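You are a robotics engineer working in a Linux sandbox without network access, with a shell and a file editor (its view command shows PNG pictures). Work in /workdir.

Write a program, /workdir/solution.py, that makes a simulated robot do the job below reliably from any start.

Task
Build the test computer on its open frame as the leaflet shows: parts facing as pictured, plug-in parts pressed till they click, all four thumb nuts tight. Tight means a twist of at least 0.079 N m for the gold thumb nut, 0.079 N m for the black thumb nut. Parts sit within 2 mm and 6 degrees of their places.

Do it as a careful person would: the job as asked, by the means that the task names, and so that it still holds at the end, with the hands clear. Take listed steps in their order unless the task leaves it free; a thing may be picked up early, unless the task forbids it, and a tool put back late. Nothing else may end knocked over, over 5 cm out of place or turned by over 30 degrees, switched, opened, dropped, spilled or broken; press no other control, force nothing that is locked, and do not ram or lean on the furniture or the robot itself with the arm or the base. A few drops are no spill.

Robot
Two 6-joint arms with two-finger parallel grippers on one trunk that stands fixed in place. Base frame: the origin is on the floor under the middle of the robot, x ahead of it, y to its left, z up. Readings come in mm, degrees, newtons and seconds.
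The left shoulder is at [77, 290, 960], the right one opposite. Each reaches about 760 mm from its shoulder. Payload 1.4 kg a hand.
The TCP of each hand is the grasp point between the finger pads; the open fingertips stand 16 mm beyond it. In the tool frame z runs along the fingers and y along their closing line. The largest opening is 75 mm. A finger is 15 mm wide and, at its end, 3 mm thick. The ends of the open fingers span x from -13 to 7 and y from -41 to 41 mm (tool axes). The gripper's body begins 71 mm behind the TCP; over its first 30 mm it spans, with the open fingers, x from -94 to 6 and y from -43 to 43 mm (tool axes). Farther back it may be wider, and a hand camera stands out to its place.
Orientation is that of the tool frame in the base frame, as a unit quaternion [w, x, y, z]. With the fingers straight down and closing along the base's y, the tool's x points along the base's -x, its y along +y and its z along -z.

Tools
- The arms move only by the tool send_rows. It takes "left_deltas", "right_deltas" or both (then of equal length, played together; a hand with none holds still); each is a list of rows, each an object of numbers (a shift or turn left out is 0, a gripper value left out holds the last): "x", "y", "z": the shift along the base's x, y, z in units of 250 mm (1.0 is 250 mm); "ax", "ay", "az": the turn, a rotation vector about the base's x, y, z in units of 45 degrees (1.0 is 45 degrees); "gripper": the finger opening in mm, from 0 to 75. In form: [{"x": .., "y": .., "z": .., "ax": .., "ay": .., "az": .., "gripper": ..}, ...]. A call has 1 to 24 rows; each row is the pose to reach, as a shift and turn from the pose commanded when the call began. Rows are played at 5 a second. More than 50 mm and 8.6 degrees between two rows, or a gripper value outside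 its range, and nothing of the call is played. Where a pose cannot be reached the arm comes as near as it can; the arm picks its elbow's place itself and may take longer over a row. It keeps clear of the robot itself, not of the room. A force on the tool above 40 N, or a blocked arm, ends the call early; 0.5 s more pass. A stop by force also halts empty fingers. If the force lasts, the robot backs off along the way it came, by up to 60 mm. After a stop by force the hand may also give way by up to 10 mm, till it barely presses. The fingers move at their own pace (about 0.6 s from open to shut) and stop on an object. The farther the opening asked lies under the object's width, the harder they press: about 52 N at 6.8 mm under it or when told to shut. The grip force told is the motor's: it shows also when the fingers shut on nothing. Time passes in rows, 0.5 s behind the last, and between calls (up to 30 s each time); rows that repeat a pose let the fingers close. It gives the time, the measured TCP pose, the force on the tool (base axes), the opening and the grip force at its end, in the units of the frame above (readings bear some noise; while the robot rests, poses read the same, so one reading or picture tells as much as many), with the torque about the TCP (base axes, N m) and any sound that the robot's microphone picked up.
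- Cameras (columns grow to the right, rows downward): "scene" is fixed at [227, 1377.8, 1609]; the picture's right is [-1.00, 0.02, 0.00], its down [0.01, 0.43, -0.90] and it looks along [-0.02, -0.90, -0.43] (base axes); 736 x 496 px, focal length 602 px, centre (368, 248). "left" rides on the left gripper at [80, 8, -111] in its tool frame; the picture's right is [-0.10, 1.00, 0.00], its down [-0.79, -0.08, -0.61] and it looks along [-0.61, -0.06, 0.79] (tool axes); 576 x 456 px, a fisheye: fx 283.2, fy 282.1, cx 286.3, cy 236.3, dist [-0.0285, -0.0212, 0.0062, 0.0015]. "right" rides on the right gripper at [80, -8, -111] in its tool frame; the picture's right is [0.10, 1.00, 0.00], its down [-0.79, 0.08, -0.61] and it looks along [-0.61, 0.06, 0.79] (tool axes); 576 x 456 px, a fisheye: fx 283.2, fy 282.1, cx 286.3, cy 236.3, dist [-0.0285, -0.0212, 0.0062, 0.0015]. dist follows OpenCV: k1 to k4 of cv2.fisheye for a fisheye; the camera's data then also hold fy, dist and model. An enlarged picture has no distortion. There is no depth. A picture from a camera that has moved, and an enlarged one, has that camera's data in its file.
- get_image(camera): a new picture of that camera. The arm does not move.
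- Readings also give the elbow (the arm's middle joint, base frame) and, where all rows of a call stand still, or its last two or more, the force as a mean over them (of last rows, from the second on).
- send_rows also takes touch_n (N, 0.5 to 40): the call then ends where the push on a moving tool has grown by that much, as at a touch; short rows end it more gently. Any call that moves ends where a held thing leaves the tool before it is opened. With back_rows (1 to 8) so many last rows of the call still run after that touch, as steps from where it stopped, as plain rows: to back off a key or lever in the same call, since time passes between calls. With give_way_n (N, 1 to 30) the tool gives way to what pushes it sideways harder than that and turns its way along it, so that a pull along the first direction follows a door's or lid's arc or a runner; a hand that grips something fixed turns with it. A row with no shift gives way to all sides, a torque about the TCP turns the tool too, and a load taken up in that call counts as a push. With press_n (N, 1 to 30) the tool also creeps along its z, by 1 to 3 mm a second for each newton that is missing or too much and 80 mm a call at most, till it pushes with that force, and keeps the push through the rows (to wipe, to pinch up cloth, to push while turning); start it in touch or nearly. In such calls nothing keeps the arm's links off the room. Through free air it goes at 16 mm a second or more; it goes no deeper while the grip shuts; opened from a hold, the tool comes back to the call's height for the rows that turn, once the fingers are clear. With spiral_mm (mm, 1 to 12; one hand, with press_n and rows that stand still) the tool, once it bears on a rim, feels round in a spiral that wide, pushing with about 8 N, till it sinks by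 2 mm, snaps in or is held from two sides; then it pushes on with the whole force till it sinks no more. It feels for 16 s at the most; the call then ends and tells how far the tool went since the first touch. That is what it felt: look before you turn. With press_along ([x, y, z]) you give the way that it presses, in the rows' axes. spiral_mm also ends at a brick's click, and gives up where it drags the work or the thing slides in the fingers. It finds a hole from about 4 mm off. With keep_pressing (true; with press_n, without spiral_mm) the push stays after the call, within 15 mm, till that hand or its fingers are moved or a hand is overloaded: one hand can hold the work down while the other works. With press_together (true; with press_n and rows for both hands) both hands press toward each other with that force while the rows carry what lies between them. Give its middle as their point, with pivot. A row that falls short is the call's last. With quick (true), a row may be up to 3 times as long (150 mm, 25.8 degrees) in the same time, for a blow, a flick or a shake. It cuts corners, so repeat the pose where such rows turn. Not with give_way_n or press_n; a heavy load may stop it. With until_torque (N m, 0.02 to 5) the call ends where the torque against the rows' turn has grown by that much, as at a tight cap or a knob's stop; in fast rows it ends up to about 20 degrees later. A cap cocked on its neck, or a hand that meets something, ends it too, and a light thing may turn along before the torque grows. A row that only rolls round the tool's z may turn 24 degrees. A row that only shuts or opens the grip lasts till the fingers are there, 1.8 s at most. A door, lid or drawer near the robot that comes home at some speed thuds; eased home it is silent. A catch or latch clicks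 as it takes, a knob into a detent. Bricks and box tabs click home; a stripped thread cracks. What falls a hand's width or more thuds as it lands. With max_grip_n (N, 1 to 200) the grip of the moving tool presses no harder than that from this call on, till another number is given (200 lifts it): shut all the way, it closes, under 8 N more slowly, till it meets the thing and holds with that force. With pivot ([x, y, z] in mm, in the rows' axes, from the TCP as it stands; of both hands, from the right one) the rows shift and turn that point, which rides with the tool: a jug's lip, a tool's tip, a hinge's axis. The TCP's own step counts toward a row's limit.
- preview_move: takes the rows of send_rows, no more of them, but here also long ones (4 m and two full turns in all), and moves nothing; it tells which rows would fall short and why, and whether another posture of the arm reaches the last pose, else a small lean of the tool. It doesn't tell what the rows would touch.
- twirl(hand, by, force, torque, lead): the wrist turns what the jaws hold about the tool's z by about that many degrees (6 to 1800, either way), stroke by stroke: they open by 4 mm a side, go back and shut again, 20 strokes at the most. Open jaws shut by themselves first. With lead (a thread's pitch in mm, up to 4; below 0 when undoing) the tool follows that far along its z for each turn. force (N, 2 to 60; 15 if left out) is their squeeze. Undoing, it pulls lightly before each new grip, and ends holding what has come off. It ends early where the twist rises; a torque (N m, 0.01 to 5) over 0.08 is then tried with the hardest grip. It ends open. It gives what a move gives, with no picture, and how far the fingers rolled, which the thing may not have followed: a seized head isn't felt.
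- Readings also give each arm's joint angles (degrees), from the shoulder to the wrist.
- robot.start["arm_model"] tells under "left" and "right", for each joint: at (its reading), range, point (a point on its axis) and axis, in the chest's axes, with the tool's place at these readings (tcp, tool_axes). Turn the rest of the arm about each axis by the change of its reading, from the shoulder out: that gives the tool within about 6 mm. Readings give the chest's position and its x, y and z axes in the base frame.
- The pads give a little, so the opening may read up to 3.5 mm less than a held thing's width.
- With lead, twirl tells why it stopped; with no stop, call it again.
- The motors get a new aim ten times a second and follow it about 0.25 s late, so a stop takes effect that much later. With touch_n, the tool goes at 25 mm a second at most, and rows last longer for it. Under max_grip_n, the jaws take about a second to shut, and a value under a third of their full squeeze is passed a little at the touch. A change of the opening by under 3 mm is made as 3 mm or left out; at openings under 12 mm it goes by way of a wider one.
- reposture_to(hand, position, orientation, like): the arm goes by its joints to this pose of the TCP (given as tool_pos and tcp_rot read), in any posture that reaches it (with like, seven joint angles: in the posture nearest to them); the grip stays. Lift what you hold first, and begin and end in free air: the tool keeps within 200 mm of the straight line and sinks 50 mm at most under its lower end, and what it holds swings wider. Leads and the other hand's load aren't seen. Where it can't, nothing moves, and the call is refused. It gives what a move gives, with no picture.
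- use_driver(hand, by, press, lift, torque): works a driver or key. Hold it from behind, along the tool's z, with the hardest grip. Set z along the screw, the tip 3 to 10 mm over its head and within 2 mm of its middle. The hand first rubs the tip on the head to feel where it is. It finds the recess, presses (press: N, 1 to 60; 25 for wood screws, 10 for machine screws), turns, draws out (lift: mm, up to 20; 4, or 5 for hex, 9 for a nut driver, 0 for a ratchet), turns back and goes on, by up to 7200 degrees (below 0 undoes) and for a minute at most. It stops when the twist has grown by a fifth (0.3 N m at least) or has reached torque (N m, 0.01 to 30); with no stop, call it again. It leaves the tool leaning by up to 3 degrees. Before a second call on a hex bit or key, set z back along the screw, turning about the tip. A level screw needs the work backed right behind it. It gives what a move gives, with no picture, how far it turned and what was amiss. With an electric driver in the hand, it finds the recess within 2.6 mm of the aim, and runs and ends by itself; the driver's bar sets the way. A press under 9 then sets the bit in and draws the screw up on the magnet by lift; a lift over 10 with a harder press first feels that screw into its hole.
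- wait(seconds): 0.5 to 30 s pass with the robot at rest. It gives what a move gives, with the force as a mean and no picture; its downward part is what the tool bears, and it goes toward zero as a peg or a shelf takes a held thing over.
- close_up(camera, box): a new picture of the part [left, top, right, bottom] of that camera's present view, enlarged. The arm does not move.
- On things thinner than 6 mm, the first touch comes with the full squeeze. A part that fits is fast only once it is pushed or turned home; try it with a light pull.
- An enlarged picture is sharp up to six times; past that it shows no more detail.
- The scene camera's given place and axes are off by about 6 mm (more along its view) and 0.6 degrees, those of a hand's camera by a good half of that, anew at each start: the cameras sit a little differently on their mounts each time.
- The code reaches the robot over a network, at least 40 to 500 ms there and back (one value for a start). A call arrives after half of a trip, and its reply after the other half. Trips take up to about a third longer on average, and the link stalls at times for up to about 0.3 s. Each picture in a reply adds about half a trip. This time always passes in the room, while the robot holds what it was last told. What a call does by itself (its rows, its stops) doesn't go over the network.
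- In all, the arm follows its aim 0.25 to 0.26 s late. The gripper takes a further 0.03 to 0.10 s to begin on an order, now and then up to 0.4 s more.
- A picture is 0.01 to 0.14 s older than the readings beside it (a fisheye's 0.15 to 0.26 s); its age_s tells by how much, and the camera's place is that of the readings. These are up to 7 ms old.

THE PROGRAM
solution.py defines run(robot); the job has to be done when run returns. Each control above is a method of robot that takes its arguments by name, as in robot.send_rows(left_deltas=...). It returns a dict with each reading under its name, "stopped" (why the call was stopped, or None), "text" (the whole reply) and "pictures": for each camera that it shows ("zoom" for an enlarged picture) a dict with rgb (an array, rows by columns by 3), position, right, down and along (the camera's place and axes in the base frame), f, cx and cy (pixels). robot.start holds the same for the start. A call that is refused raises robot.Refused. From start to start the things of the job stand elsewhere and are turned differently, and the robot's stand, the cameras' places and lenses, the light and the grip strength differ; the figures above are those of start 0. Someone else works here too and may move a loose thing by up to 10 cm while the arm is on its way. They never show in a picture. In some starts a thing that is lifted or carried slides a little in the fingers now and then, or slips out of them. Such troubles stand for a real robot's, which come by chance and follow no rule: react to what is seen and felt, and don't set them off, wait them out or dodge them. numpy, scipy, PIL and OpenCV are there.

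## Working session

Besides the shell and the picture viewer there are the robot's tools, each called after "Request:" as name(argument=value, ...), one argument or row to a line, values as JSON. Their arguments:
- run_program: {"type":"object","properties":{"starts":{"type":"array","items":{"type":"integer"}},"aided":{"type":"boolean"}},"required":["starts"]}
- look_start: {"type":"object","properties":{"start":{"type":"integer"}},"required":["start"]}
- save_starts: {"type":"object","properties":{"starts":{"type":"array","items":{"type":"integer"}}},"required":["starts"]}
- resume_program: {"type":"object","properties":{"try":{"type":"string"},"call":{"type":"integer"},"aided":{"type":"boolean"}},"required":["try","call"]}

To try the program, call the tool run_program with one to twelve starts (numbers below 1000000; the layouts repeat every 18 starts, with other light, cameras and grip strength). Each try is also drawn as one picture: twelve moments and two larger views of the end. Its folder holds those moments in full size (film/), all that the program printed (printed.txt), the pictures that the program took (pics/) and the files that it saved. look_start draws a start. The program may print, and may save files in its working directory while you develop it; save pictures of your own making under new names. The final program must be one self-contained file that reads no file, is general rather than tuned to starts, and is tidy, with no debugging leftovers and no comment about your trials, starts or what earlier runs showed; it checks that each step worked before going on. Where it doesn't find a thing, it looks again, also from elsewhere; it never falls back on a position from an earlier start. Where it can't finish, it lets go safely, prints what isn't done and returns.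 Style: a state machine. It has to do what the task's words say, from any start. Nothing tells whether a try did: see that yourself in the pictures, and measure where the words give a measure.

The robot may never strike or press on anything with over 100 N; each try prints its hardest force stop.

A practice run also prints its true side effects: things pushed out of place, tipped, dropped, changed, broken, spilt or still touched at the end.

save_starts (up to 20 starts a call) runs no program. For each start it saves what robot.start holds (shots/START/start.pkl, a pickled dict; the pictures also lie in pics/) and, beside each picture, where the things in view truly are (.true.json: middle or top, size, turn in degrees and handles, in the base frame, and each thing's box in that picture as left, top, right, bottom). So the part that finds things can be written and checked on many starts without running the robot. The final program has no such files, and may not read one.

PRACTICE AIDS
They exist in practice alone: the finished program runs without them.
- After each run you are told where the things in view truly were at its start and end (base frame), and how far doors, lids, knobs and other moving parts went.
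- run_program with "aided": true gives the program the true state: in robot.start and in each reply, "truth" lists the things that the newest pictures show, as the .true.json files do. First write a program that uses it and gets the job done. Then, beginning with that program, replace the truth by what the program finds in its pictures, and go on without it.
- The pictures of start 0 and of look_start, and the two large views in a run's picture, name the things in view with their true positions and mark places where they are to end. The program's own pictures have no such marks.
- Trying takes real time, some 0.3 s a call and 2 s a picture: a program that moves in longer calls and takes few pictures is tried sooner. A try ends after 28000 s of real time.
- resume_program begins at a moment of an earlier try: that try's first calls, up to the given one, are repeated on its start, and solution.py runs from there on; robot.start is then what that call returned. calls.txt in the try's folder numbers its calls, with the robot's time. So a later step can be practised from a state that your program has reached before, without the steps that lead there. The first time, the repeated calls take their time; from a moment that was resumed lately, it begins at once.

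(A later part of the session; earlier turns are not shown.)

```bash
cd /workdir && sed -n 1,300p src/h_plan.py
```

```text
# ------------------------------------------------------------------ clearance

def sheet(corners, step):
    """Points spread over a quadrilateral."""
    a, b, c, d = np.array(corners, float)
    rows = np.linspace(0, 1, math.ceil(max(norm(d - a), norm(c - b)) / step) + 1)
    ends = [(a + share * (d - a), b + share * (c - b)) for share in rows]
    return np.vstack([np.linspace(first, last, math.ceil(norm(last - first) / step) + 1) for first, last in ends])


def skin(solid, step):
    """Points spread over the sides of a solid."""
    under, over = np.split(solid.corners, 2)
    sides = [(under[k - 1], under[k], over[k], over[k - 1]) for k in range(len(under))]
    points = np.vstack([sheet(side, step) for side in sides + ([under, over] if len(under) == 4 else [])])
    return points[spaced(points, range(len(points)), step / 2, len(points))]


class Glove:
    """Points on a shut hand, with the way each moves as it opens and the extra margin that it needs."""

    def __init__(self):
        groups = []
        for side in (1, -1):
            for k, (first, second) in enumerate(zip(FINGER_LEVELS, FINGER_LEVELS[1:])):
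                for face in (2, 3):
                    corners = [(x, side * ring[face], ring[0]) for ring, xs in ((first, (first[1], 6.6)), (second, (6.6, second[1])))
                               for x in xs]
                    groups.append((sheet(corners, 5.0 + 5 * k), side, k * (face - 2)))
            groups.append((sheet([(x, side * 25, z) for x, z in ((-94, -52), (7, -52), (7, -66), (-94, -66))], 14), side, 2))
        groups += [(skin(solid, 20.0), 0, 3) for solid in hand_body()]
        self.points = np.vstack([points for points, _, _ in groups])
        self.sides = np.concatenate([np.full(len(points), side) for points, side, _ in groups])
        self.extras = np.concatenate([np.full(len(points), extra) for points, _, extra in groups])
        self.few = np.unique(np.r_[ConvexHull(self.points + np.outer(self.sides, (0, 15, 0))).vertices])
        self.basis = np.c_[self.points, np.ones(len(self.points)), self.sides / 2].T.astype(np.float32)

    def at(self, tools, openings, chosen=slice(None)):
        frames = np.concatenate([tools[:, :3], tools[:, :3, 1:2] * openings[:, None, None]], 2, dtype=np.float32)
        basis = self.basis[:, chosen]
        return (frames.reshape(-1, 5) @ basis).reshape(len(tools), 3, basis.shape[1]).swapaxes(1, 2)


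GLOVE = Glove()


class Relief:
    """The heights of a scene on a millimetre grid, widened by growing margins."""

    CORNER, SIZE = np.array([150, -750]), np.array([850, 1500])
    WIDER, HIGHER = (1, 3, 5, 8, 12, 17), np.array([0.6, 1.0, 1.2, 4.0, 8.0, 12.0])
    GAPS = np.array([2.7, 4.7, 6.7])

    def __init__(self, things, base=None):
        self.plain = np.full(self.SIZE, BENCH_TOP - 200, np.float32) if base is None else base.plain.copy()
        for shape, frame in things:
            for solid in shape.solids:
                self.stamp(solid, frame)

    def maps(self):
        maps, heights = [], self.plain
        for step in range(1, self.WIDER[-1] + 1):
            heights = cv2.dilate(heights, cv2.getStructuringElement(cv2.MORPH_RECT if step % 2 else cv2.MORPH_CROSS, (3, 3)))
            if step in self.WIDER:
                maps.append(heights + np.float32(self.HIGHER[len(maps)]))
        return np.stack(maps)

    def stamp(self, solid, frame):
        corners = apply(frame, solid.corners)[:, :2] - self.CORNER
        low, high = (np.clip(limit, 0, self.SIZE).astype(int) for limit in (corners.min(0), corners.max(0) + 2))
        normals = solid.normals @ frame[:3, :3].T
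        offsets = solid.offsets + normals @ frame[:3, 3] + 0.5 * np.hypot(normals[:, 0], normals[:, 1])
        x, y = (np.arange(a, b) + corner for a, b, corner in zip(low, high, self.CORNER))
        rise = np.where(np.abs(normals[:, 2]) < 1e-5, 1e-5, normals[:, 2])
        bounds = (offsets - np.multiply.outer(x, normals[:, 0])[:, None] - np.multiply.outer(y, normals[:, 1])) / rise
        top, bottom = bounds[..., rise > 0].min(-1), bounds[..., rise < 0].max(-1)
        patch = self.plain[low[0]:high[0], low[1]:high[1]]
        np.maximum(patch, np.where(top >= bottom, top, -np.inf), out=patch)

    def cells(self, points):
        x, y = (np.clip(points[..., k] + float(0.5 - self.CORNER[k]), 0, float(self.SIZE[k] - 1)).astype(np.int32) for k in (0, 1))
        return x * int(self.SIZE[1]) + y

    def spaces(self, low, high):
        """For each cell, the distance to the nearest one whose height over the bench lies outside a range."""
        inside = (self.plain > BENCH_TOP + low) & (self.plain < BENCH_TOP + high)
        return cv2.distanceTransform(inside.astype(np.uint8), cv2.DIST_L2, 5)

    def heights(self, points):
        return self.plain.take(self.cells(points))

    def clear(self, points, margins):
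        layers = np.minimum(margins, len(self.WIDER) - 1).astype(np.int32) * self.plain.size
        return (points[..., 2] >= self.maps.take(self.cells(points) + layers)).all(-1)

    def room(self, tools, widths, grades=3):
        """For each hand pose, the widest of the finger gaps that is clear from above; -1 for none."""
        room, left = np.full(len(tools), -1), np.arange(len(tools))
        for grade, finger_gap in enumerate(self.GAPS[:grades]):
            for chosen in (GLOVE.few, slice(None)):
                fits = [self.clear(GLOVE.at(tools[part], np.minimum(widths[part] + 2 * finger_gap, 75), chosen),
                                   GLOVE.extras[chosen] + grade) for part in np.array_split(left, len(left) // 300 + 1)]
                left = left[np.concatenate(fits)]
            room[left] = grade
        return room


# --------------------------------------------------------------------- grasps

STAND_OFF = 55.0


def backed(distance):
    """The step of a hand back along its fingers."""
    return pose((0, 0, -distance))


class Grasps:
    """Tool poses in a thing's own frame, with the widths that the fingers meet, a cost and the widest finger gap for each."""

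    def __init__(self, frames, widths, costs, rooms=None):
        self.frames, self.widths, self.costs = np.array(frames), np.array(widths, float), np.array(costs, float)
        self.rooms = np.full(len(self.costs), 2) if rooms is None else np.array(rooms)

    def some(self, chosen):
        return Grasps(self.frames[chosen], self.widths[chosen], self.costs[chosen], self.rooms[chosen])


def grasps_at(pinch, kind):
    """Frame, width and cost of the ways to put the pads on two faces."""
    face, half = pinch.face, pinch.size / 2
    pad = np.array([(x, z) for z in np.arange(0.5, 27, 1.0) for x in np.arange(6.1, -5.9 - 0.87 * z, -1.0)])
    anchors = [np.zeros(2)] + [sign * half * axis * 0.7 for axis in np.eye(2)[half > 26] for sign in (1, -1)]
    for anchor, angle in itertools.product(anchors, np.radians(np.arange(0, 360, 15))):
        way = np.array([math.sin(angle), -math.cos(angle)])
        behind = (half + np.sign(way) * anchor) / (np.abs(way) + 1e-9)
        entry = int(behind[1] <= behind[0])
        for bite, flip in itertools.product(pinch.bites, (1, -1)):
            axes = np.c_[np.cross(flip * pinch.across, way @ face), flip * pinch.across, way @ face]
            tip = anchor + way * ((bite - 6.3 * abs(way[1 - entry])) / abs(way[entry]) - behind[entry])
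            touching = tip + np.outer(pad[:, 0], face @ axes[:, 0]) - np.outer(pad[:, 1], way)
            touching = touching[(np.abs(touching) <= half).all(1)]
            if bite < pinch.size[entry] + 3 and len(touching) >= 30:
                arm = norm(face @ (kind.centre - pinch.middle) - touching.mean(0))
                cost = (36 + 0.12 * arm * min(kind.weight, 4.0) + 0.25 * arm) / math.sqrt(min(len(touching), 300)) - 2.0
                yield pose(pinch.middle + (tip - TIP * way) @ face, axes), pinch.width, cost


def own_rooms(shape, frames, widths):
    """For each grasp, the widest of the finger gaps with which the hand slips over a shape; -1 for none."""
    rooms = np.full(len(frames), -1)
    for grade, finger_gap in enumerate(Relief.GAPS):
        good = np.flatnonzero(rooms == grade - 1)
        for back in (0, 12, 26, 45):
            points = GLOVE.at(frames[good] @ backed(back), np.minimum(widths[good] + 2 * finger_gap, 75))
            owner, spot = np.nonzero(((points > shape.low - 8) & (points < shape.high + 8)).all(-1))
            touch = [shape.distance(points[owner[part], spot[part]]) < 0.4 + 2.0 * GLOVE.extras[spot[part]]
                     for part in np.array_split(np.arange(len(owner)), len(owner) // 5000 + 1)]
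            good = np.delete(good, owner[np.concatenate(touch)])
        rooms[good] = grade
    return rooms


@functools.lru_cache(maxsize=None)
def grasps_of(kind):
    """The grasps that the hand can slip over the thing along its fingers."""
    grasps = Grasps(*zip(*(grasp for pinch in kind.pinches for grasp in grasps_at(pinch, kind))))
    grasps.rooms = own_rooms(kind.shape, grasps.frames, grasps.widths)
    return grasps.some(grasps.rooms >= 0)


def one_grasp(kind, frame, width):
    return Grasps([frame], [width], [0.0], np.maximum(own_rooms(kind.shape, frame[None], np.array([width])), 0))


def hands_apart(first, second):
    """Whether two hands keep clear of each other, for all pairs out of two sets of grasps."""
    grid, corner, step = hand_field()
    result = np.zeros((len(first.frames), len(second.frames)), bool)
    points = GLOVE.at(second.frames, second.widths + 14, slice(None, None, 3))
    for k, (frame, width) in enumerate(zip(first.frames, first.widths)):
        local = apply(inverse(frame), points)
        local[..., 1] = np.abs(local[..., 1]) - (width / 2 + 7) * (local[..., 2] > -66)
        cells = np.clip(np.rint((local - corner) / step), 0, np.array(grid.shape) - 1).astype(int)
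        result[k] = (grid[tuple(np.moveaxis(cells, -1, 0))] > 7.0 + 3.0 * GLOVE.extras[::3]).all(1)
    return result


@functools.lru_cache(maxsize=None)
def hand_field():
    """Distances from a shut hand on a grid."""
    corner, step = np.array([-140.0, -60.0, -240.0]), 4.0
    cells = np.stack(np.meshgrid(np.arange(72), np.arange(40), np.arange(76), indexing="ij"), -1)
    shape = hand_shape(0.0)
    return np.array([shape.distance(corner + step * layer.reshape(-1, 3)) for layer in cells]).reshape(72, 40, 76), corner, step


# ---------------------------------------------------------------------- routes

SHALLOWER = np.array([0.0, 1.5, 3.0])


class Move:
    """What to do next with a thing: the arm, its grasp, the thing's pose and the opening to come or go with."""

    def __init__(self, action, arm, grasp, width, place, opening, cost, shift=None):
        self.action, self.arm, self.grasp, self.width = action, arm, grasp, width
        self.place, self.opening, self.cost, self.shift = place, opening, cost, shift


class Planner:
    """Finds the cheapest way to bring a thing to a goal, regrasping it on the bench or in the air where needed."""

    REGRASP, HANDOVER = 12.0, 10.0

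    def __init__(self, scene):
        self.scene, self.arms = scene, scene.arms

    def bare(self):
        return Relief([(self.scene.bench.shape, self.scene.bench.pose)])

    def relief(self, *without, extra=()):
        things = [(thing.shape, thing.pose) for thing in self.scene.placed() if thing.hand is None and thing not in without]
        return Relief([*things, *extra], self.bare)

    def reach_costs(self, arm, tools):
        """How awkward tool poses are for an arm; infinite where it can't take them."""
        q = arm.calibration.roughly(tools)
        room = leeway(q)
        wrist = tools[..., :3, 3] - tools[..., :3, :3] @ WRIST_TO_TCP
        camera = placed(tools, np.array([[95.0, 0.0, -120.0]]))[..., 0, :]
        good = (room > 1.0) & (np.minimum(wrist[..., 0], camera[..., 0]) > 170)
        return np.where(good, 16.0 / (np.maximum(room, 0) + 2.0) + (np.maximum(60.0 - q[..., 2], 0) / 14) ** 2, np.inf)

    def standing_costs(self, grasps, places, relief, upright=1.0, care=1.0, steep=0.4):
        """Cost and finger room for each place, arm and grasp, for a thing that is taken or left from above."""
        tools = places[:, None] @ grasps.frames
        costs = np.full((len(places), 2, len(grasps.frames)), np.inf)
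        where = np.nonzero(tools[..., 2, 2] < -steep)
        tools = tools[where]
        above = tools.copy()
        above[:, 2, 3] += 25.0
        reach = np.array([np.where(arm.calibration.leeway(above) > -2, self.reach_costs(arm, tools), np.inf) for arm in self.arms])
        room = np.full(len(tools), -1)
        useful = np.isfinite(reach).any(0)
        room[useful] = np.minimum(relief.room(tools[useful], grasps.widths[where[1]][useful]), grasps.rooms[where[1]][useful])
        tilt = np.degrees(np.arccos(-np.maximum(tools[:, 2, 2], -1)))
        costs[where[0], :, where[1]] = (care * reach + np.array([2.5, 0.8, 0.0, np.inf])[room] + upright * (tilt / 35) ** 2
                                        + (upright - 1) * (tilt / 35) ** 4).T
        rooms = np.zeros((len(places), len(grasps.frames)), int)
        rooms[where] = room
        return costs, rooms

    def taking_costs(self, grasps, places, relief, whole):
        """The same for a hand that comes and goes along its fingers. whole: the scene with the thing itself."""
        costs, rooms = self.standing_costs(grasps, places, relief, steep=0.12)
        place, index = np.nonzero(np.isfinite(costs).any(1))
        tools = places[place] @ grasps.frames[index] @ backed(STAND_OFF)
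        free = whole.room(tools, grasps.widths[index] + 2 * Relief.GAPS[rooms[place, index]], 1) >= 0
        costs[place, :, index] += np.where([free & (arm.calibration.leeway(tools) > 0) for arm in self.arms], 0.0, np.inf).T
        return costs, rooms

    def free_spots(self, relief, radius, banned=None):
        """Bare places on the mat and the trays with room for a thing: some near each arm and some near both."""
        heights = relief.plain if banned is None else np.maximum(relief.plain, banned.plain)
        space = sum(cv2.distanceTransform((np.abs(heights - floor) < 1.0).astype(np.uint8), cv2.DIST_L2, 5)[::10, ::10]
                    for floor in (BENCH_TOP, BENCH_TOP + 4.0))
        inland = relief.spaces(-1.0, np.inf)[::10, ::10]
        cells = np.argwhere((space > radius + 12) & (inland > radius + 35))
        points = np.c_[cells * 10 + Relief.CORNER, heights[::10, ::10][tuple(cells.T)]]
        distances = [np.linalg.norm(points[:, :2] - arm.chain.base[:2], axis=1) for arm in self.arms]
        roominess = (3.0 * np.minimum(space - radius, 35) + 1.5 * np.minimum(inland - radius, 90))[tuple(cells.T)]
        chosen = [spaced(points, np.argsort(1.5 * np.abs(distance - 380) - roominess + 0.25 * np.abs(points[:, 1])), 60.0, count)
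                  for distance, count in zip([*distances, np.maximum(*distances)], (4, 4, 3))]
        return points[np.unique(np.concatenate(chosen)).astype(int)]

    def bench_places(self, kind, relief, rests, banned=None):
        spots = self.free_spots(relief, 0.8 * kind.shape.radius, banned)
        return np.array([pose(spot, rz(yaw)) @ rest for spot in spots for rest in rests for yaw in range(0, 360, 45)]).reshape(-1, 4, 4)

    def air_places(self, kind):
        count = 400
        random = np.random.default_rng(1)
        places = np.tile(np.eye(4), (count, 1, 1))
        places[:, :3, :3] = Rotation.random(count, random_state=1).as_matrix()
        middles = random.uniform((370, -50, 935), (470, 50, 965), (count, 3))
        places[:, :3, 3] = middles - places[:, :3, :3] @ kind.shape.middle
        return places

    def air_costs(self, grasps, places):
        """Cost for each place, arm and grasp of holding a thing in the air with the hand on its own side."""
        tools = places[:, None] @ grasps.frames
        costs = np.full((len(places), 2, len(grasps.frames)), np.inf)
        for k, arm in enumerate(self.arms):
            where = np.nonzero((tools[..., 2, 2] < -0.15) & (arm.chain.mirror * tools[..., 1, 2] < -0.1))
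            costs[where[0], k, where[1]] = self.reach_costs(arm, tools[where]) + 1.0 + tools[where][:, 2, 2] + np.where(
```

```bash
cd /workdir && sed -n 301,520p src/h_plan.py; cat src/h_slide.py
```

```text
                arm.calibration.leeway(tools[where] @ backed(STAND_OFF)) > 3, 0, np.inf)
        return costs

    def plan(self, thing, goal, shunned=()):
        """The next move for a thing on the bench or in a hand, or None."""
        grasps = grasps_of(thing.kind)
        if thing.hand is None:
            start, rooms = self.taking_costs(grasps, thing.pose[None], self.relief(thing), self.relief())
            start = start[0] + grasps.costs + self.penalties(grasps, shunned)
        else:
            held = [one_grasp(thing.kind, inverse(thing.local) @ backed(back), thing.width) for back in SHALLOWER]
            grasps = Grasps(*(np.concatenate([getattr(each, field) for each in (*held, grasps)]) for field in vars(grasps)))
            grasps.costs[:len(held)] = np.inf
            start = np.full((2, len(grasps.frames)), np.inf)
            start[self.arms.index(thing.hand), :len(held)] = SHALLOWER ** 2
        if not np.isfinite(start).any():
            return None
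        stations = [("deliver", *goal.options(self, thing, grasps))]
        ahead = {"deliver": stations[0][2]}
        if (start + ahead["deliver"].min(0, initial=np.inf)).min() > start.min() + goal.good_enough:
            stations += self.detours(thing, grasps, start, ahead, shunned)
        totals = [ahead[action] + start for action, *_ in stations]
        choice = int(np.argmin([total.min(initial=np.inf) for total in totals]))
        if not np.isfinite(totals[choice]).any():
            return None
        action, places, _, leaving = stations[choice]
        place, side, index = np.unravel_index(totals[choice].argmin(), totals[choice].shape)
        cost, width = totals[choice].min(), grasps.widths[index]
        if thing.hand is None:
            return Move("pick", self.arms[side], grasps.frames[index], width, thing.pose, width + 2 * Relief.GAPS[rooms[0, index]], cost)
        if action == "hand_over":
            index = leaving[place, side, index]
            width = grasps.widths[index]
            return Move(action, self.arms[1 - side], grasps.frames[index], width, places[place], width + 16, cost)
        return Move(action, self.arms[side], grasps.frames[index], width, places[place], width + 2 * Relief.GAPS[leaving[place, index]], cost)

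    def penalties(self, grasps, shunned):
        """Makes grasps dearer that are like ones that have failed."""
        result = np.zeros((2, len(grasps.frames)))
        for arm, frame in shunned:
            near = np.linalg.norm(grasps.frames[:, :3, 3] - frame[:3, 3], axis=1) < 12
            result[self.arms.index(arm)] += 3.0 * (near & (np.einsum("kij,ij->k", grasps.frames[:, :3, :3], frame[:3, :3]) > 2.9))
        return result

    def detours(self, thing, grasps, start, ahead, shunned):
        """Adds the costs to the goal by way of the bench and of the other hand."""
        kind, relief = thing.kind, self.relief(thing)
        taking = grasps.costs + self.penalties(grasps, shunned)
        firm, leaning = kind.stands
        spots = self.bench_places(kind, relief, firm + leaning)
        standing, rooms = self.taking_costs(grasps, spots, relief, relief)
        after = np.arange(len(spots)).reshape(-1, len(firm + leaning), 8)
        after[:, len(firm):] = after[:, :1]
        meetings = self.air_places(kind)
        holding = self.air_costs(grasps, meetings) if kind.shape.radius > 25 else np.zeros((0, 2, len(grasps.frames)))
        partners = np.zeros(holding.shape, int)
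        apart = hands_apart(grasps, grasps) if len(holding) else None
        value = ahead["deliver"].min(0, initial=np.inf)
        for _ in range(4):
            ahead["put_down"] = standing + (standing + taking + value).min((1, 2), keepdims=True)[after.ravel()] + self.REGRASP
            ahead["hand_over"] = np.full(holding.shape, np.inf)
            for place, side in itertools.product(range(len(holding)), (0, 1)):
                onward = holding[place, 1 - side] + taking[1 - side] + value[1 - side]
                givers, takers = np.flatnonzero(np.isfinite(holding[place, side])), np.flatnonzero(np.isfinite(onward))
                if len(givers) and len(takers):
                    pairs = np.where(apart[np.ix_(givers, takers)], onward[takers], np.inf)
                    ahead["hand_over"][place, side, givers] = holding[place, side, givers] + pairs.min(1) + self.HANDOVER
                    partners[place, side, givers] = takers[pairs.argmin(1)]
            value = np.min([costs.min(0, initial=np.inf) for costs in ahead.values()], axis=0)
            if np.isfinite(start + value).any():
                break
        return [("put_down", spots, standing, rooms), ("hand_over", meetings, holding, partners)]

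    def prod(self, thing, attempt):
        """The arm, the tool's pose on a standing part and the opening for pressing on its top."""
        size, crown = np.ptp(thing.shape.corners, axis=0)[:2], thing.kind.crown
        along, across = np.eye(3)[np.argsort(-size)]
        tips, touches = oblong((-5.9, 6.6), (-2.8, 2.8), TIP), []
        tilts = [np.eye(3), *(turn(axis * angle) for axis in (along, across) for angle in range(-40, 41, 10) if angle)]
        for tilt, closing in itertools.product(tilts, (along, -along, across, -across)):
            axes = tilt @ np.c_[np.cross(closing, -UP), closing, -UP]
            touching = tips[tips @ axes[2] < (tips @ axes[2]).min() + 0.1]
            spread = size.max() > 40 and abs(axes[:, 1] @ along) > 0.999
            wobble = (size.min() < 20 < size.max() / 2) * (12.5 - np.ptp(touching @ axes.T @ across)) * (0.2 + 0.1 * norm(crown[:2]))
            touches.append((pose(crown - axes @ touching.mean(0), axes), 0.35 * size.max() * spread, wobble))
        touches = Grasps(*zip(*touches))
        costs = self.standing_costs(touches, raised(thing.pose, 5.0)[None], self.relief(), 3.0)[0][0] + touches.costs
        if not np.isfinite(costs).any():
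            raise Trouble(f"the top of the {thing.name} is out of reach")
        for side, index in np.argwhere(np.isfinite(costs)):
            arm, frame = self.arms[side], touches.frames[index]
            strength = arm.strength(arm.calibration.exact(thing.pose @ frame), apply(inverse(frame), crown))
            costs[side, index] += max(36.0 + 4 * attempt - strength, 0.0) * (0.3 + 0.3 * attempt)
        side, index = np.unravel_index(costs.argmin(), costs.shape)
        return self.arms[side], touches.frames[index], touches.widths[index]

    def vantage(self, arm, thing):
        """The way to a pose from which an idle hand's camera sees a held part from the side, or None."""
        holder, mount, lens = thing.hand, arm.calibration.mount, arm.lens
        foot = apply(thing.pose, (*thing.shape.middle[:2], thing.shape.low[2] + 10.0))
        hands = [hand_axes(yaw, pitch) for yaw in range(-150, 151, 15) for pitch in (-5, 10, 25)]
        tools = np.array([pose(foot - axes @ apply(mount, (0, 0, far)), axes) for axes in hands for far in (240, 290, 340)])
        eyes, points = tools @ mount, GLOVE.at(tools, np.full(len(tools), 75.0))
        costs = self.reach_costs(arm, tools) + np.linalg.norm(eyes[:, :3, 3] - foot, axis=1) / 100 - 8 * np.abs(eyes[:, :3, 2] @ holder.tool[:3, 1])
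        apart = (placed(tools, -WRIST_TO_TCP[None])[:, 0, 1] - apply(holder.tool, -WRIST_TO_TCP)[1]) * arm.chain.mirror
        costs[(apart < 115) | (eyes[:, 0, 3] < 230) | ~self.relief().clear(points, np.full(points.shape[1], 5))] = np.inf
        rated = []
        for k in np.argsort(costs)[:min(np.isfinite(costs).sum(), 30)]:
            if min(hand_shape(75.0).distance(apply(inverse(raised(holder.tool, up)), points[k, ::2])).min() for up in (-25, 25, 75)) > 20:
                lens.eye = eyes[k]
                rated.append((costs[k] - 8 * self.scene.exposure(lens, thing), k))
        for _, k in sorted(rated)[:3]:
            with contextlib.suppress(Trouble):
                return self.way(arm, arm.calibration.exact(tools[k]))

    # ---- drawing the frame nearer

    def berth(self):
        """Where the frame is handiest: between the trays, near the bench's edge, toward the left arm."""
        bench, frame = self.scene.bench.pose, self.scene.computer.pose
        square = rz(wrap(heading(bench) - heading(frame), 90)) @ frame[:3, :3]
        reach = np.abs(self.scene.computer.kind.shape.corners @ (bench[:3, :3].T @ square).T).max(0)
        x = max(BENCH_X[0] + reach[0] + 6.0, apply(inverse(bench), (430, 0, 0))[0])
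        right, left = RACK_AT[1] + 120 + reach[1], -104 - reach[1]
        return pose(apply(bench, (x, max(left - 18.0, (left + right) / 2), 0)), square)

    @staticmethod
    def remoteness(frame, berth):
        away = (frame - berth)[:2, 3]
        return math.hypot(away[0], 0.6 * away[1]) + 1.2 * max(gap(frame, berth)[1] - 3.0, 0.0)

    def lane(self, berth, margin):
        """A block over the ground that the frame covers on its way."""
        corners = np.vstack([apply(frame, self.scene.computer.kind.shape.corners) for frame in (self.scene.computer.pose, berth)])
        corners = np.vstack([corners[:, :2] + margin * rz(angle)[:2, 0] for angle in range(0, 360, 45)])
        return Shape([prism(corners[ConvexHull(corners).vertices], (BENCH_TOP - 10, BENCH_TOP + 200), None, sharp=False)])

    def reserved(self):
        """The strip beside the rack, if a flat fan is yet to be tipped up there."""
        strip = Shape([box((-130, 130), (-250, -100), (0, 100), None, pose(RACK_AT), sharp=False)])
        return [(strip, self.scene.bench.pose) for fan in self.scene.named("fan") if fan.local is not None and lean(fan.pose) > 60]

    def towed(self, frame, stud, shift):
        """The poses of the frame while it trails behind a stud that is drawn along."""
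        frames = []
        for _ in range(6):
            point = apply(frame, (*stud, 0))
            arm = point - frame[:3, 3]
            frame = shifted(turned_about(frame, point, rz(math.degrees(np.cross(arm, shift / 6)[2] / (arm @ arm + 90.0 ** 2)))), shift / 6)
            frames.append(frame)
        return np.array(frames)

    def pull(self, berth):
        """The pull at a stud that brings the frame nearest to its berth, or None."""
        computer, relief = self.scene.computer, self.relief(self.scene.computer)
        rim = sheet([(-103, -123, 0), (103, -123, 0), (103, 123, 0), (-103, 123, 0)], 4.0)
        feet = oblong((-94, 94), (-112, 112), 0)
        grasps = grasps_of(computer.kind)
        standing, _ = self.standing_costs(grasps, computer.pose[None], self.relief())

        def distance(frame):
            return self.remoteness(frame, berth)

        pulls = []
        for stud, length, angle in itertools.product(STUDS, (15, 25, 35, 50, 65), range(0, 360, 15)):
            shift = length * rz(angle)[:, 0]
            frames = self.towed(computer.pose, stud, shift)
            if (distance(frames[-1]) < distance(computer.pose) - 6 and relief.heights(placed(frames[1:], rim)).max() < BENCH_TOP + 1
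                    and relief.heights(placed(frames, feet)).min() > BENCH_TOP - 1):
                own = np.linalg.norm(grasps.frames[:, :2, 3] - stud, axis=1) < 40
                ends = np.array([shifted(tool, shift) for tool in computer.pose @ grasps.frames])
                costs = standing[0] + grasps.costs + [np.where(own, self.reach_costs(arm, ends), np.inf) for arm in self.arms]
                side, k = np.unravel_index(costs.argmin(), costs.shape)
                cost = distance(frames[-1]) + costs.min()
                pulls.append(Move("draw", self.arms[side], grasps.frames[k], grasps.widths[k], frames[-1], 22.0, cost, shift))
        return min((move for move in pulls if np.isfinite(move.cost)), key=lambda move: move.cost, default=None)

    # ---- ways through the air

    def lifted(self, arm, q, height, aside):
        """Joint positions on the way up to a height, as far as the joints allow, and out from beside the other hand."""
        tool = arm.calibration.tool(Posture(q, np.zeros(6)))
        near = gap(tool, self.arms[arm is self.arms[0]].tool)[0] < 220
        shift = np.array([0.0, near * aside * arm.chain.mirror, max(height - tool[2, 3], 0.0)])
        return [q] if norm(shift) < 2 else [q, *arm.line(tool, shifted(tool, shift))]

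    def passes(self, arm, first, last, relief):
        """Whether the hand and its load get from one posture to another with room to spare."""
        count = math.ceil(np.abs(last - first).max() / 1.5) + 1
        tools = np.array([arm.calibration.tool(Posture(q, np.zeros(6))) for q in np.linspace(first, last, count + 1)])
        points = GLOVE.at(tools, np.full(len(tools), arm.opening))
        if arm.load is not None:
            points = np.concatenate([points, placed(tools @ arm.load.local, arm.load.kind.skin)], axis=1)
        if not relief.clear(points, np.full(points.shape[1], 5)).all():
            return False
        other = self.arms[arm is self.arms[0]]
        obstacles = [(hand_shape(75.0), other.tool)] + ([(other.load.shape, other.load.pose)] if other.load else [])
        for shape, frame in obstacles:
            local = apply(inverse(frame), points[:, ::2].reshape(-1, 3))
            local = local[np.linalg.norm(local - shape.middle, axis=1) < shape.radius + 12]
            if len(local) and shape.distance(local).min() < 6.0:
                return False
        return True

    def way(self, arm, q):
        """Joint positions that lead to q: up, across and down."""
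        relief = self.relief()
        for aside, height in itertools.product((0, 60, 130), BENCH_TOP + np.arange(40, 330, 35)):
            rise, fall = self.lifted(arm, arm.goal, height, aside), self.lifted(arm, q, height, aside)
            for between in ([], [arm.resting]):
                stops = [rise[-1], *between, fall[-1]]
                if (not between or height > BENCH_TOP + 220) and all(self.passes(arm, a, b, relief) for a, b in zip(stops, stops[1:])):
                    return rise[1:] + between + fall[::-1]
        raise Trouble(f"no free way for the {arm.side} arm")


# ------------------------------------------------- things that no grasp fits

class Chart:
    """The cheapest ways along which a thing can slide from where it lies."""

    STEP = 5

    def __init__(self, thing, relief, arms):
        hull = ConvexHull((apply(thing.pose, thing.shape.corners) - thing.middle)[:, :2])
        inner, outer = -hull.equations[:, 2].max(), np.linalg.norm(hull.points, axis=1).max()
        floor = max(relief.heights(thing.middle[:2] + 0.8 * hull.points[hull.vertices]).min() - BENCH_TOP, 0.0)
        tall, low, edge = (relief.spaces(*limits)[::self.STEP, ::self.STEP]
                           for limits in ((-np.inf, floor + 6.0), (-np.inf, floor + 2.0), (-1.0, np.inf)))
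        self.points = np.moveaxis(np.indices(tall.shape), 0, -1) * self.STEP + Relief.CORNER
        reach = np.min([np.linalg.norm(self.points - arm.chain.base[:2], axis=-1) for arm in arms], axis=0)
        danger = sum(weight * np.maximum(need - space, 0) for weight, need, space in (
            (0.6, outer + 6, tall), (6.0, inner + 2, tall), (0.2, outer + 4, low), (3.0, inner + 2, low),
            (0.5, 45, edge), (8.0, 18, edge), (0.03, reach, 520)))
        index, links = np.arange(tall.size).reshape(tall.shape), []
        for step in itertools.product(range(-2, 3), repeat=2):
            if math.gcd(*step) == 1:
                here, there = index[2:-2, 2:-2].ravel(), np.roll(index, step, (0, 1))[2:-2, 2:-2].ravel()
                worse = np.maximum(danger.flat[there] - danger.flat[here], 0)
                links.append((self.STEP * norm(step) * (1 + 0.05 * danger.flat[there]) + 4.0 * worse, here, there))
        weights, *ends = map(np.concatenate, zip(*links))
        graph = coo_matrix((weights, ends), (tall.size,) * 2)
        self.costs, self.before = dijkstra(graph, indices=self.cell(thing.middle), return_predecessors=True)

    def cell(self, point):
        cells = np.rint((point[..., :2] - Relief.CORNER) / self.STEP).astype(int)
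        return np.ravel_multi_index(tuple(np.moveaxis(cells, -1, 0)), self.points.shape[:2], mode="clip")

    def legs(self, goal):
        """Ends of straight first legs of the way to a point."""
        cells = [self.cell(goal)]
        while self.before[cells[-1]] >= 0:
            cells.append(self.before[cells[-1]])
        way = np.vstack([self.points.reshape(-1, 2)[cells[:0:-1]], goal[:2]])
        straight = [k for k in range(1, len(way)) if norm(way[k] - way[0]) < 130
                    and np.abs((way[:k] - way[0]) @ unit(way[k] - way[0])[::-1].dot(np.diag((1, -1)))).max() < 5.0]
        return [way[k] for k in sorted({math.ceil(share * max(straight, default=0)) for share in (1.0, 0.6, 0.3)})]


def tipping_path(flip):
    """Tool poses and forces that roll the flat fan up over a tray's edge, which is the y axis, with x into the tray."""
    contact, tools, forces = np.array([-80.0, 0.0, 11.0]), [], []
    for angle in range(0, 91, 10):
        axes = hand_axes(180, np.interp(angle, (0, 90), (-20, 0))) @ rz(flip)
        tools.append(pose(ry(angle) @ contact - axes @ rz(-flip) @ (2.8 if flip else 6.6, 0, TIP), axes))
        forces.append(-6.0 * unit(ry(angle) @ contact))
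    return np.array(tools), np.array(forces)


class Coaxer:
    """Plans to slide a thing under the fingertips until it can be grasped, or, for the flat fan, tipped up."""

    def __init__(self, planner):
        self.planner, self.scene, self.arms = planner, planner.scene, planner.arms

    def plan(self, thing):
        if not self.scene.is_loose(thing):
            return None
        relief = self.planner.relief(thing)
        chart = Chart(thing, relief, self.arms)
        if (thing.pose @ grasps_of(thing.kind).frames)[:, 2, 2].min() < -0.12:
            goal = self.handy_place(thing, relief, chart)
            return None if goal is None else self.stroke(thing, relief, chart, goal, 0.0)
        tipping = self.tipping(thing, relief, chart)
        if tipping is None:
            return None
        goal = apply(tipping.place, (-48, 0, 0))
        askew = wrap(heading(tipping.place) - math.degrees(math.atan2(thing.pose[1, 1], thing.pose[0, 1])), 90)
        depth, along, _ = apply(inverse(tipping.place), thing.middle)
        if -64 < depth < -36 and abs(along) < 9 and abs(askew) < 16:
            return tipping
        return self.stroke(thing, relief, chart, goal, askew)

    def handy_place(self, thing, relief, chart):
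        """The point nearest along the chart where the thing is easy to grasp, unless it is so where it lies."""
        points, grasps = chart.points[::3, ::3].reshape(-1, 2), grasps_of(thing.kind)
        points = points[np.argsort(chart.costs[chart.cell(points)])][6:1500]
        for part in [thing.middle[None, :2], *np.array_split(points, 30)]:
            places = np.array([shifted(thing.pose, np.r_[point - thing.middle[:2], 0]) for point in part])
            costs = (self.planner.taking_costs(grasps, places, relief, relief)[0] + grasps.costs).min((1, 2))
            if costs.min() < (9.0 if len(part) > 1 else 7.0):
                return part[np.argmin(costs + chart.costs[chart.cell(part)] / 25)] if len(part) > 1 else None

    def tipping(self, thing, relief, chart):
        """The move that tips the flat fan up at the best place along the trays' edges."""
        walls = []
        for tray, frame in trays():
            corners = apply(self.scene.bench.pose @ frame, tray.solids[0].corners[4:])
            for first, last in zip(corners, np.roll(corners, -1, 0)):
                along = unit(last - first)
                axes = np.c_[np.cross(UP, along), -along, UP]
                walls += [pose(first + along * length, axes) for length in np.arange(25, norm(last - first) - 25, 4)]
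        walls = np.array(walls)
        lying, standing, near = (relief.heights(placed(walls, sheet(oblong(xs, (-half, half), 0), 2.0))).max(1) - BENCH_TOP
                                 for xs, half in (((-92, -3), 44), ((2, 17), 44), ((2, 25), 54)))
        middles = placed(walls, np.array([[-48.0, 0, 0]]))[:, 0]
        aside = np.abs(np.einsum("ki,ki->k", thing.middle - middles, walls[:, :3, 1]))
        extra = chart.costs[chart.cell(middles)] / 40 + 3.0 * (near > 5) + np.minimum(aside, 12) / 8
        good = (lying < 1) & (standing < 5) & (relief.heights(middles) > BENCH_TOP - 1)
        walls, extra, moves = walls[good], extra[good], []
        for flip, opening in ((0, 40.0), (90, 0.0), (-90, 0.0)):
            tools = tipping_path(flip)[0][::3]
            path = Grasps([shifted(tools[0], (-25, 0, 0)), *tools], [opening] * 5, np.zeros(5))
            costs = self.planner.standing_costs(path, walls, relief)[0].max(2) + extra[:, None] + abs(flip) / 30
            if np.isfinite(costs).any():
                k, side = np.unravel_index(costs.argmin(), costs.shape)
                moves.append(Move("tip_up", self.arms[side], flip, 0.0, walls[k], opening, costs.min()))
        return min(moves, key=lambda move: move.cost, default=None)

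    def touches(self, thing, way):
        """Ways to set the fingertips on a thing's top, in its own frame."""
        offsets = [-5.0 * way] if thing.shape.radius < 20 else [0 * way, *(26.0 * rz(angle)[:, 0] for angle in range(0, 360, 45))]
        tips, touches = oblong((-5.9, 6.6), (-2.8, 2.8), TIP), []
        hands = [(hand_axes(yaw, pitch) @ rz(roll), roll) for yaw, pitch, roll in itertools.product(
            range(-90, 91, 15), (0, 15, 30, 45, 55, 64), (0, 60, -60, 90, -90, 115, -115))]
        for offset in offsets:
            above = thing.middle + offset + 150.0 * UP
            drop = cast([(thing.shape, thing.pose)], above, -UP[None])[0][0]
            for axes, roll in hands if np.isfinite(drop) else ():
                point, heights = above - drop * UP, tips @ axes[2]
                frame = inverse(thing.pose) @ pose(point - axes @ tips[heights < heights.min() + 0.3].mean(0), axes)
                paired = thing.name == "fan" and not offset.any() and not roll
                touches.append((frame, 54.0 * paired, 0.02 * norm(offset) + 0.05 * abs(np.cross(offset, way)[2])))
        return Grasps(*zip(*touches))

    def stroke(self, thing, relief, chart, goal, askew):
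        """The best straight slide along the way to a goal, which with two fingertips also turns the thing."""
        whole, moves = self.planner.relief(), []
        for end in chart.legs(goal):
            shift = np.r_[end - thing.middle[:2], 0.0]
            touches = self.touches(thing, unit(shift))
            start = self.planner.standing_costs(touches, raised(thing.pose, 3.5)[None], whole)[0][0] + touches.costs
            for paired in (False, True):
                chosen = np.isfinite(start).any(0) & ((touches.widths > 0) == paired)
                angle = paired * np.clip(askew, -15 - 0.5 * norm(shift), 15 + 0.5 * norm(shift))
                places = np.array([shifted(turned_about(thing.pose, thing.middle, rz(share * angle)), share * shift)
                                   for share in (0.25, 0.5, 0.75, 1.0)])
                some = touches.some(chosen)
                costs = start[:, chosen] + self.planner.standing_costs(some, places, relief)[0].max(0)
                if np.isfinite(costs).any():
                    side, k = np.unravel_index(costs.argmin(), costs.shape)
                    cost = costs.min() - 12.0 * math.log(norm(shift) + 5) - 0.2 * abs(angle) - paired
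                    moves.append(Move("drag", self.arms[side], some.frames[k], 0.0, places[-1], some.widths[k], cost, shift))
        return min(moves, key=lambda move: move.cost, default=None)
```

```bash
cd /workdir && grep -n -A24 "^def cooler_model" src/d_models.py; grep -n -A12 "^def fan_model" src/d_models.py; grep -n "CRADLE_AT\s*[,=]" src/d_models.py | head -3; cat dev/go.py dev/harness.py dev/trace.py
```

```text
154:def cooler_model():
155-    x = CRADLE_AT[0]
156-    solids = [box((-18.5, 18.5), (-18.5, 18.5), (0, 13), COPPER),
157-              box((-17.9, 17.9), (-39.9, 39.9), (35.5, 103.8), (140, 142, 143)),
158-              box((-17.9, 17.9), (-39.9, 39.9), (103.8, 105.8), GREY),
159-              *well(x, 0, (31.8, 86.6), (26, 46), 3, BLACK, BEVEL), box(span(x, 31.8), (-43.3, 43.3), (26, 28), BLACK)]
160-    for side in (1, -1):
161-        solids += [rod(11 * k, side * 26, 6.6, (105.8, 107.9), COPPER, sides=8, start=22.5) for k in (-1, 0, 1)]
162-        solids.append(box((-14, 14), sorted((side * 9, side * 29)), (13, 35.5), None, sharp=False))
163-    return Shape(solids)
164-
165-
166-def fan_model():
167-    """Origin: the fan's middle. The grille with the bright hub faces -x."""
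168-    solids = [box((-12.5, 12.5), (-40, 40), (-40, 40), (46, 48, 48))]
169-    for side, hub in ((-1, SILVER), (1, (46, 48, 48))):
170-        face = pose((12.5 * side, 0, 0), ry(90 * side))
171-        solids += [rod(0, 0, 75, (0, 0.02), None, face, sharp=False), rod(0, 0, 27.6, (0, 0.5), hub, face, sharp=side < 0)]
172-        solids += [rod(i * 35.4, j * 35.4, 6, (0, 0.05), SILVER, face, sides=10) for i in (1, -1) for j in (1, -1)]
173-    return Shape(solids)
174-
175-
176-def board_tray_model():
177-    """Origin: on the bench under the middle of the mainboard."""
178-    return Shape([box((-192.9, 73), (-104, 104), (0, 4), TRAY), box((-65, 65), (-65, 65), (4, 19.5), None, sharp=False),
166:def fan_model():
167-    """Origin: the fan's middle. The grille with the bright hub faces -x."""
168-    solids = [box((-12.5, 12.5), (-40, 40), (-40, 40), (46, 48, 48))]
169-    for side, hub in ((-1, SILVER), (1, (46, 48, 48))):
170-        face = pose((12.5 * side, 0, 0), ry(90 * side))
171-        solids += [rod(0, 0, 75, (0, 0.02), None, face, sharp=False), rod(0, 0, 27.6, (0, 0.5), hub, face, sharp=side < 0)]
172-        solids += [rod(i * 35.4, j * 35.4, 6, (0, 0.05), SILVER, face, sides=10) for i in (1, -1) for j in (1, -1)]
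173-    return Shape(solids)
174-
175-
176-def board_tray_model():
177-    """Origin: on the bench under the middle of the mainboard."""
178-    return Shape([box((-192.9, 73), (-104, 104), (0, 4), TRAY), box((-65, 65), (-65, 65), (4, 19.5), None, sharp=False),
151:CRADLE_AT = (-34.0, 0.0, 28.0)
OPT={}
def run(robot):
    if 'at' in OPT:
        robot,job=restore(robot,*(which(robot,OPT['at']) if isinstance(OPT['at'],list) else OPT['at'])); fresh(job)
        if 'state' in OPT: job.state=OPT['state']
        if 'prep' in OPT: OPT['prep'](job)
    else:
        robot=Proxy(robot); job=Job(robot)
    drive(robot,job,until=OPT.get('until'),stop_on_trouble=OPT.get('stop',False),skip=OPT.get('skip',()),patience=OPT.get('patience',99),cap=OPT.get('cap',4200))
import io, sys, types
class Proxy:
    def __init__(s,robot,n=0): s.t=0; s.text=robot.start.get('text',''); s._r=robot; s.n=n; s.start=robot.start; s.Refused=robot.Refused
    def __getattr__(s,name):
        if name.startswith('_'): raise AttributeError(name)
        f=getattr(s._r,name)
        def g(**k):
            s.n+=1; r=f(**k); s.t=r.get('t',s.t); s.text=r.get('text','')
            h=[l for l in r.get('text','').splitlines() if l.startswith('heard')]
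            if h or r.get('stopped') or 'out of reach' in r.get('text',''): print('   #%d %s %s %s'%(s.n,name,h,r.get('stopped')),[l for l in r['text'].splitlines() if 'reach' in l or 'body' in l])
            return r
        return g
G=globals()
class Pk(pickle.Pickler):
    def persistent_id(s,o):
        if isinstance(o,Proxy): return 'robot'
        if isinstance(o,type) and G.get(o.__name__) is o and o.__module__==G['__name__']: return 'class:'+o.__name__
        if 'Kind' in G and isinstance(o,Kind) and getattr(o,'key',None): return 'kind:'+o.key
        if isinstance(o,np.ndarray) and o.size>200000: return 'none'
        if isinstance(o,Relief): return 'none'
class Up(pickle.Unpickler):
    def persistent_load(s,p):
        if p=='robot': return s.robot
        if p=='none': return None
        if p.startswith('kind:'): return s.kinds[p[5:]]
        return G[p[6:]]
def save(robot,obj,tag=''):
    for n,k in obj.scene.kinds.items(): k.key=n
    with open('ck%04d.pkl'%robot.n,'wb') as f: Pk(f).dump((obj,TR['n']))
    open('ck%04d.txt'%robot.n,'w').write(robot.text)
    print('== checkpoint',robot.n,tag)
def restore(robot,run,call):
    robot=Proxy(robot,call)
    u=Up(open(glob.glob('/workdir/runs/%s*/ck%04d.pkl'%(run,call))[0],'rb')); u.robot=robot; u.kinds=catalogue()
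    obj,TR['n']=u.load()
    sk=getattr(obj,'skills',obj); sk.planner.__dict__.pop('bare',None)
    for o,d in [(obj,dict(failed=None,start_afresh=False,hand=None,lookouts=20,coaxings=0))]+[(t,dict(last=None)) for t in obj.scene.things]+EXTRA(obj):
        for k,v in d.items(): o.__dict__.setdefault(k,v)
    for t in obj.scene.things:
        if t is not obj.scene.computer: t.shape=t.kind.shape
    return robot,obj
import glob
def where(scene):
    for t in scene.things: print('  %-14s'%t.name,None if t.local is None else ((t.middle-scene.bench.pose[:3,3]).round(1).tolist(),round(heading(t.pose)),round(lean(t.pose))),t.seen)
def rel(K,thing,local):
    d=inverse(K.scene.computer.pose@local)@thing.pose; return 'rel %s %s'%(d[:3,3].round(2),turn_of(d).round(1))
def snap(K,A,points,margin=20):
    v=K.scene.zoom(A,points,margin); TR['n']+=1; cv2.imwrite('m%03d.jpg'%TR['n'],np.clip(v.rgb,0,255).astype(np.uint8)[::-1,::-1,::-1]); print('snap',TR['n'])

def drive(robot,job,until=None,stop_on_trouble=True,skip=(),patience=99,cap=4200):
    """runs the state machine with checkpoints"""
    t0=time.time()
    while job.state is not None:
        st=job.state
        if st=='choose' and job.troubles>=patience and job.steps:
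            s=job.steps.pop(0); print('!!!! GIVING UP',s.name); job.troubles,job.searches,job.coaxings,job.shunned,job.start_afresh=0,0,0,[],True
            if s.name=='cooler': job.steps.pop(0)
        while job.state=='choose' and job.steps and job.steps[0].name in skip: job.steps.pop(0)
        if st not in('choose',): save(robot,job,'%s %s t=%.0f real=%.0f'%(st,job.thing and job.thing.name,robot.t,time.time()-t0))
        if until and until(job): return
        if time.time()-t0>cap: print('!!!! TIME CAP'); return
        if st=='recover' and stop_on_trouble: return
        job.advance()
    print('END calls',robot.n,'t',robot.t,'real %.0f'%(time.time()-t0))
def fresh(job,keep=False):
    """new step definitions for a restored job"""
    new=seats(job.scene.computer); n=len(job.steps); 
    new=new[len(new)-n:]
    if n and job.goal is job.steps[0]:
        new[0].local=job.goal.local; new[0].__dict__.update({k:v for k,v in job.goal.__dict__.items() if k in('fast','started')}); job.goal=new[0]
    job.steps=new

def EXTRA(job): return [(a,dict(watching=False)) for a in job.arms]
def which(robot,options):
    """the (run, call) among some that this resumed start is"""
    best=None
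    for run,call in options:
        lines=open(glob.glob('/workdir/runs/%s*/calls.txt'%run)[0]).read().splitlines()
        t=[float(l.split()[1]) for l in lines if l.split()[0]==str(call)]
        f=glob.glob('/workdir/runs/%s*/ck%04d.txt'%(run,call))
        if 't' in robot.start and t: d=abs(robot.start['t']-t[0])
        elif f:
            import difflib; d=1-difflib.SequenceMatcher(None,open(f[0]).read(),robot.start.get('text','')).ratio()
        else: d=50
        if best is None or d<best[0]: best=d,run,call
    print('resuming',best); return best[1:]
import pickle, time, os
np.set_printoptions(linewidth=200,suppress=True,precision=2)
TR={'n':0,'save':True,'dir':'.','quiet':False}
def overlay(view,things,others=(),most=1500):
    im=np.ascontiguousarray(np.clip(view.rgb,0,255).astype(np.uint8))
    for k,(sh,T) in enumerate(things):
        o=Outline(view,sh,T,others,most)
        for p,w in zip(view.project(apply(T,o.points)),o.weight):
            cv2.circle(im,(int(round(p[0]*8)),int(round(p[1]*8))),6,(255,0,255) if w==1 else (255,255,0) if w>.5 else (0,255,255),-1,cv2.LINE_AA,3)
    return im
def trace(what,*a):
    if what in('measure','identify'):
        name,m,good,view,scene=a; TR['n']+=1
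        if not TR['quiet']: print('%03d %s %-13s %s q%.2f s%.2f c%.2f n%d su%.1f tw%s @%s'%(TR['n'],what[:4],name,'ok ' if good else 'BAD',m.quality,m.support,m.colours,m.count,m.surprise,m.twist.round(1),m.frame[:3,3].round(1)))
        if TR['save']:
            im=overlay(view,[(m.shape,m.frame)],m.others)[::-1,::-1].copy()
            cv2.putText(im,'%d %s %.2f'%(TR['n'],name,m.quality),(4,18),0,.6,(0,255,0) if good else (255,0,0),2)
            cv2.imwrite(os.path.join(TR['dir'],'m%03d.jpg'%TR['n']),im[...,::-1],[cv2.IMWRITE_JPEG_QUALITY,88])
    elif not TR['quiet']: print(what,*[np.round(x,2) if isinstance(x,(np.ndarray,float)) else x for x in a])
```

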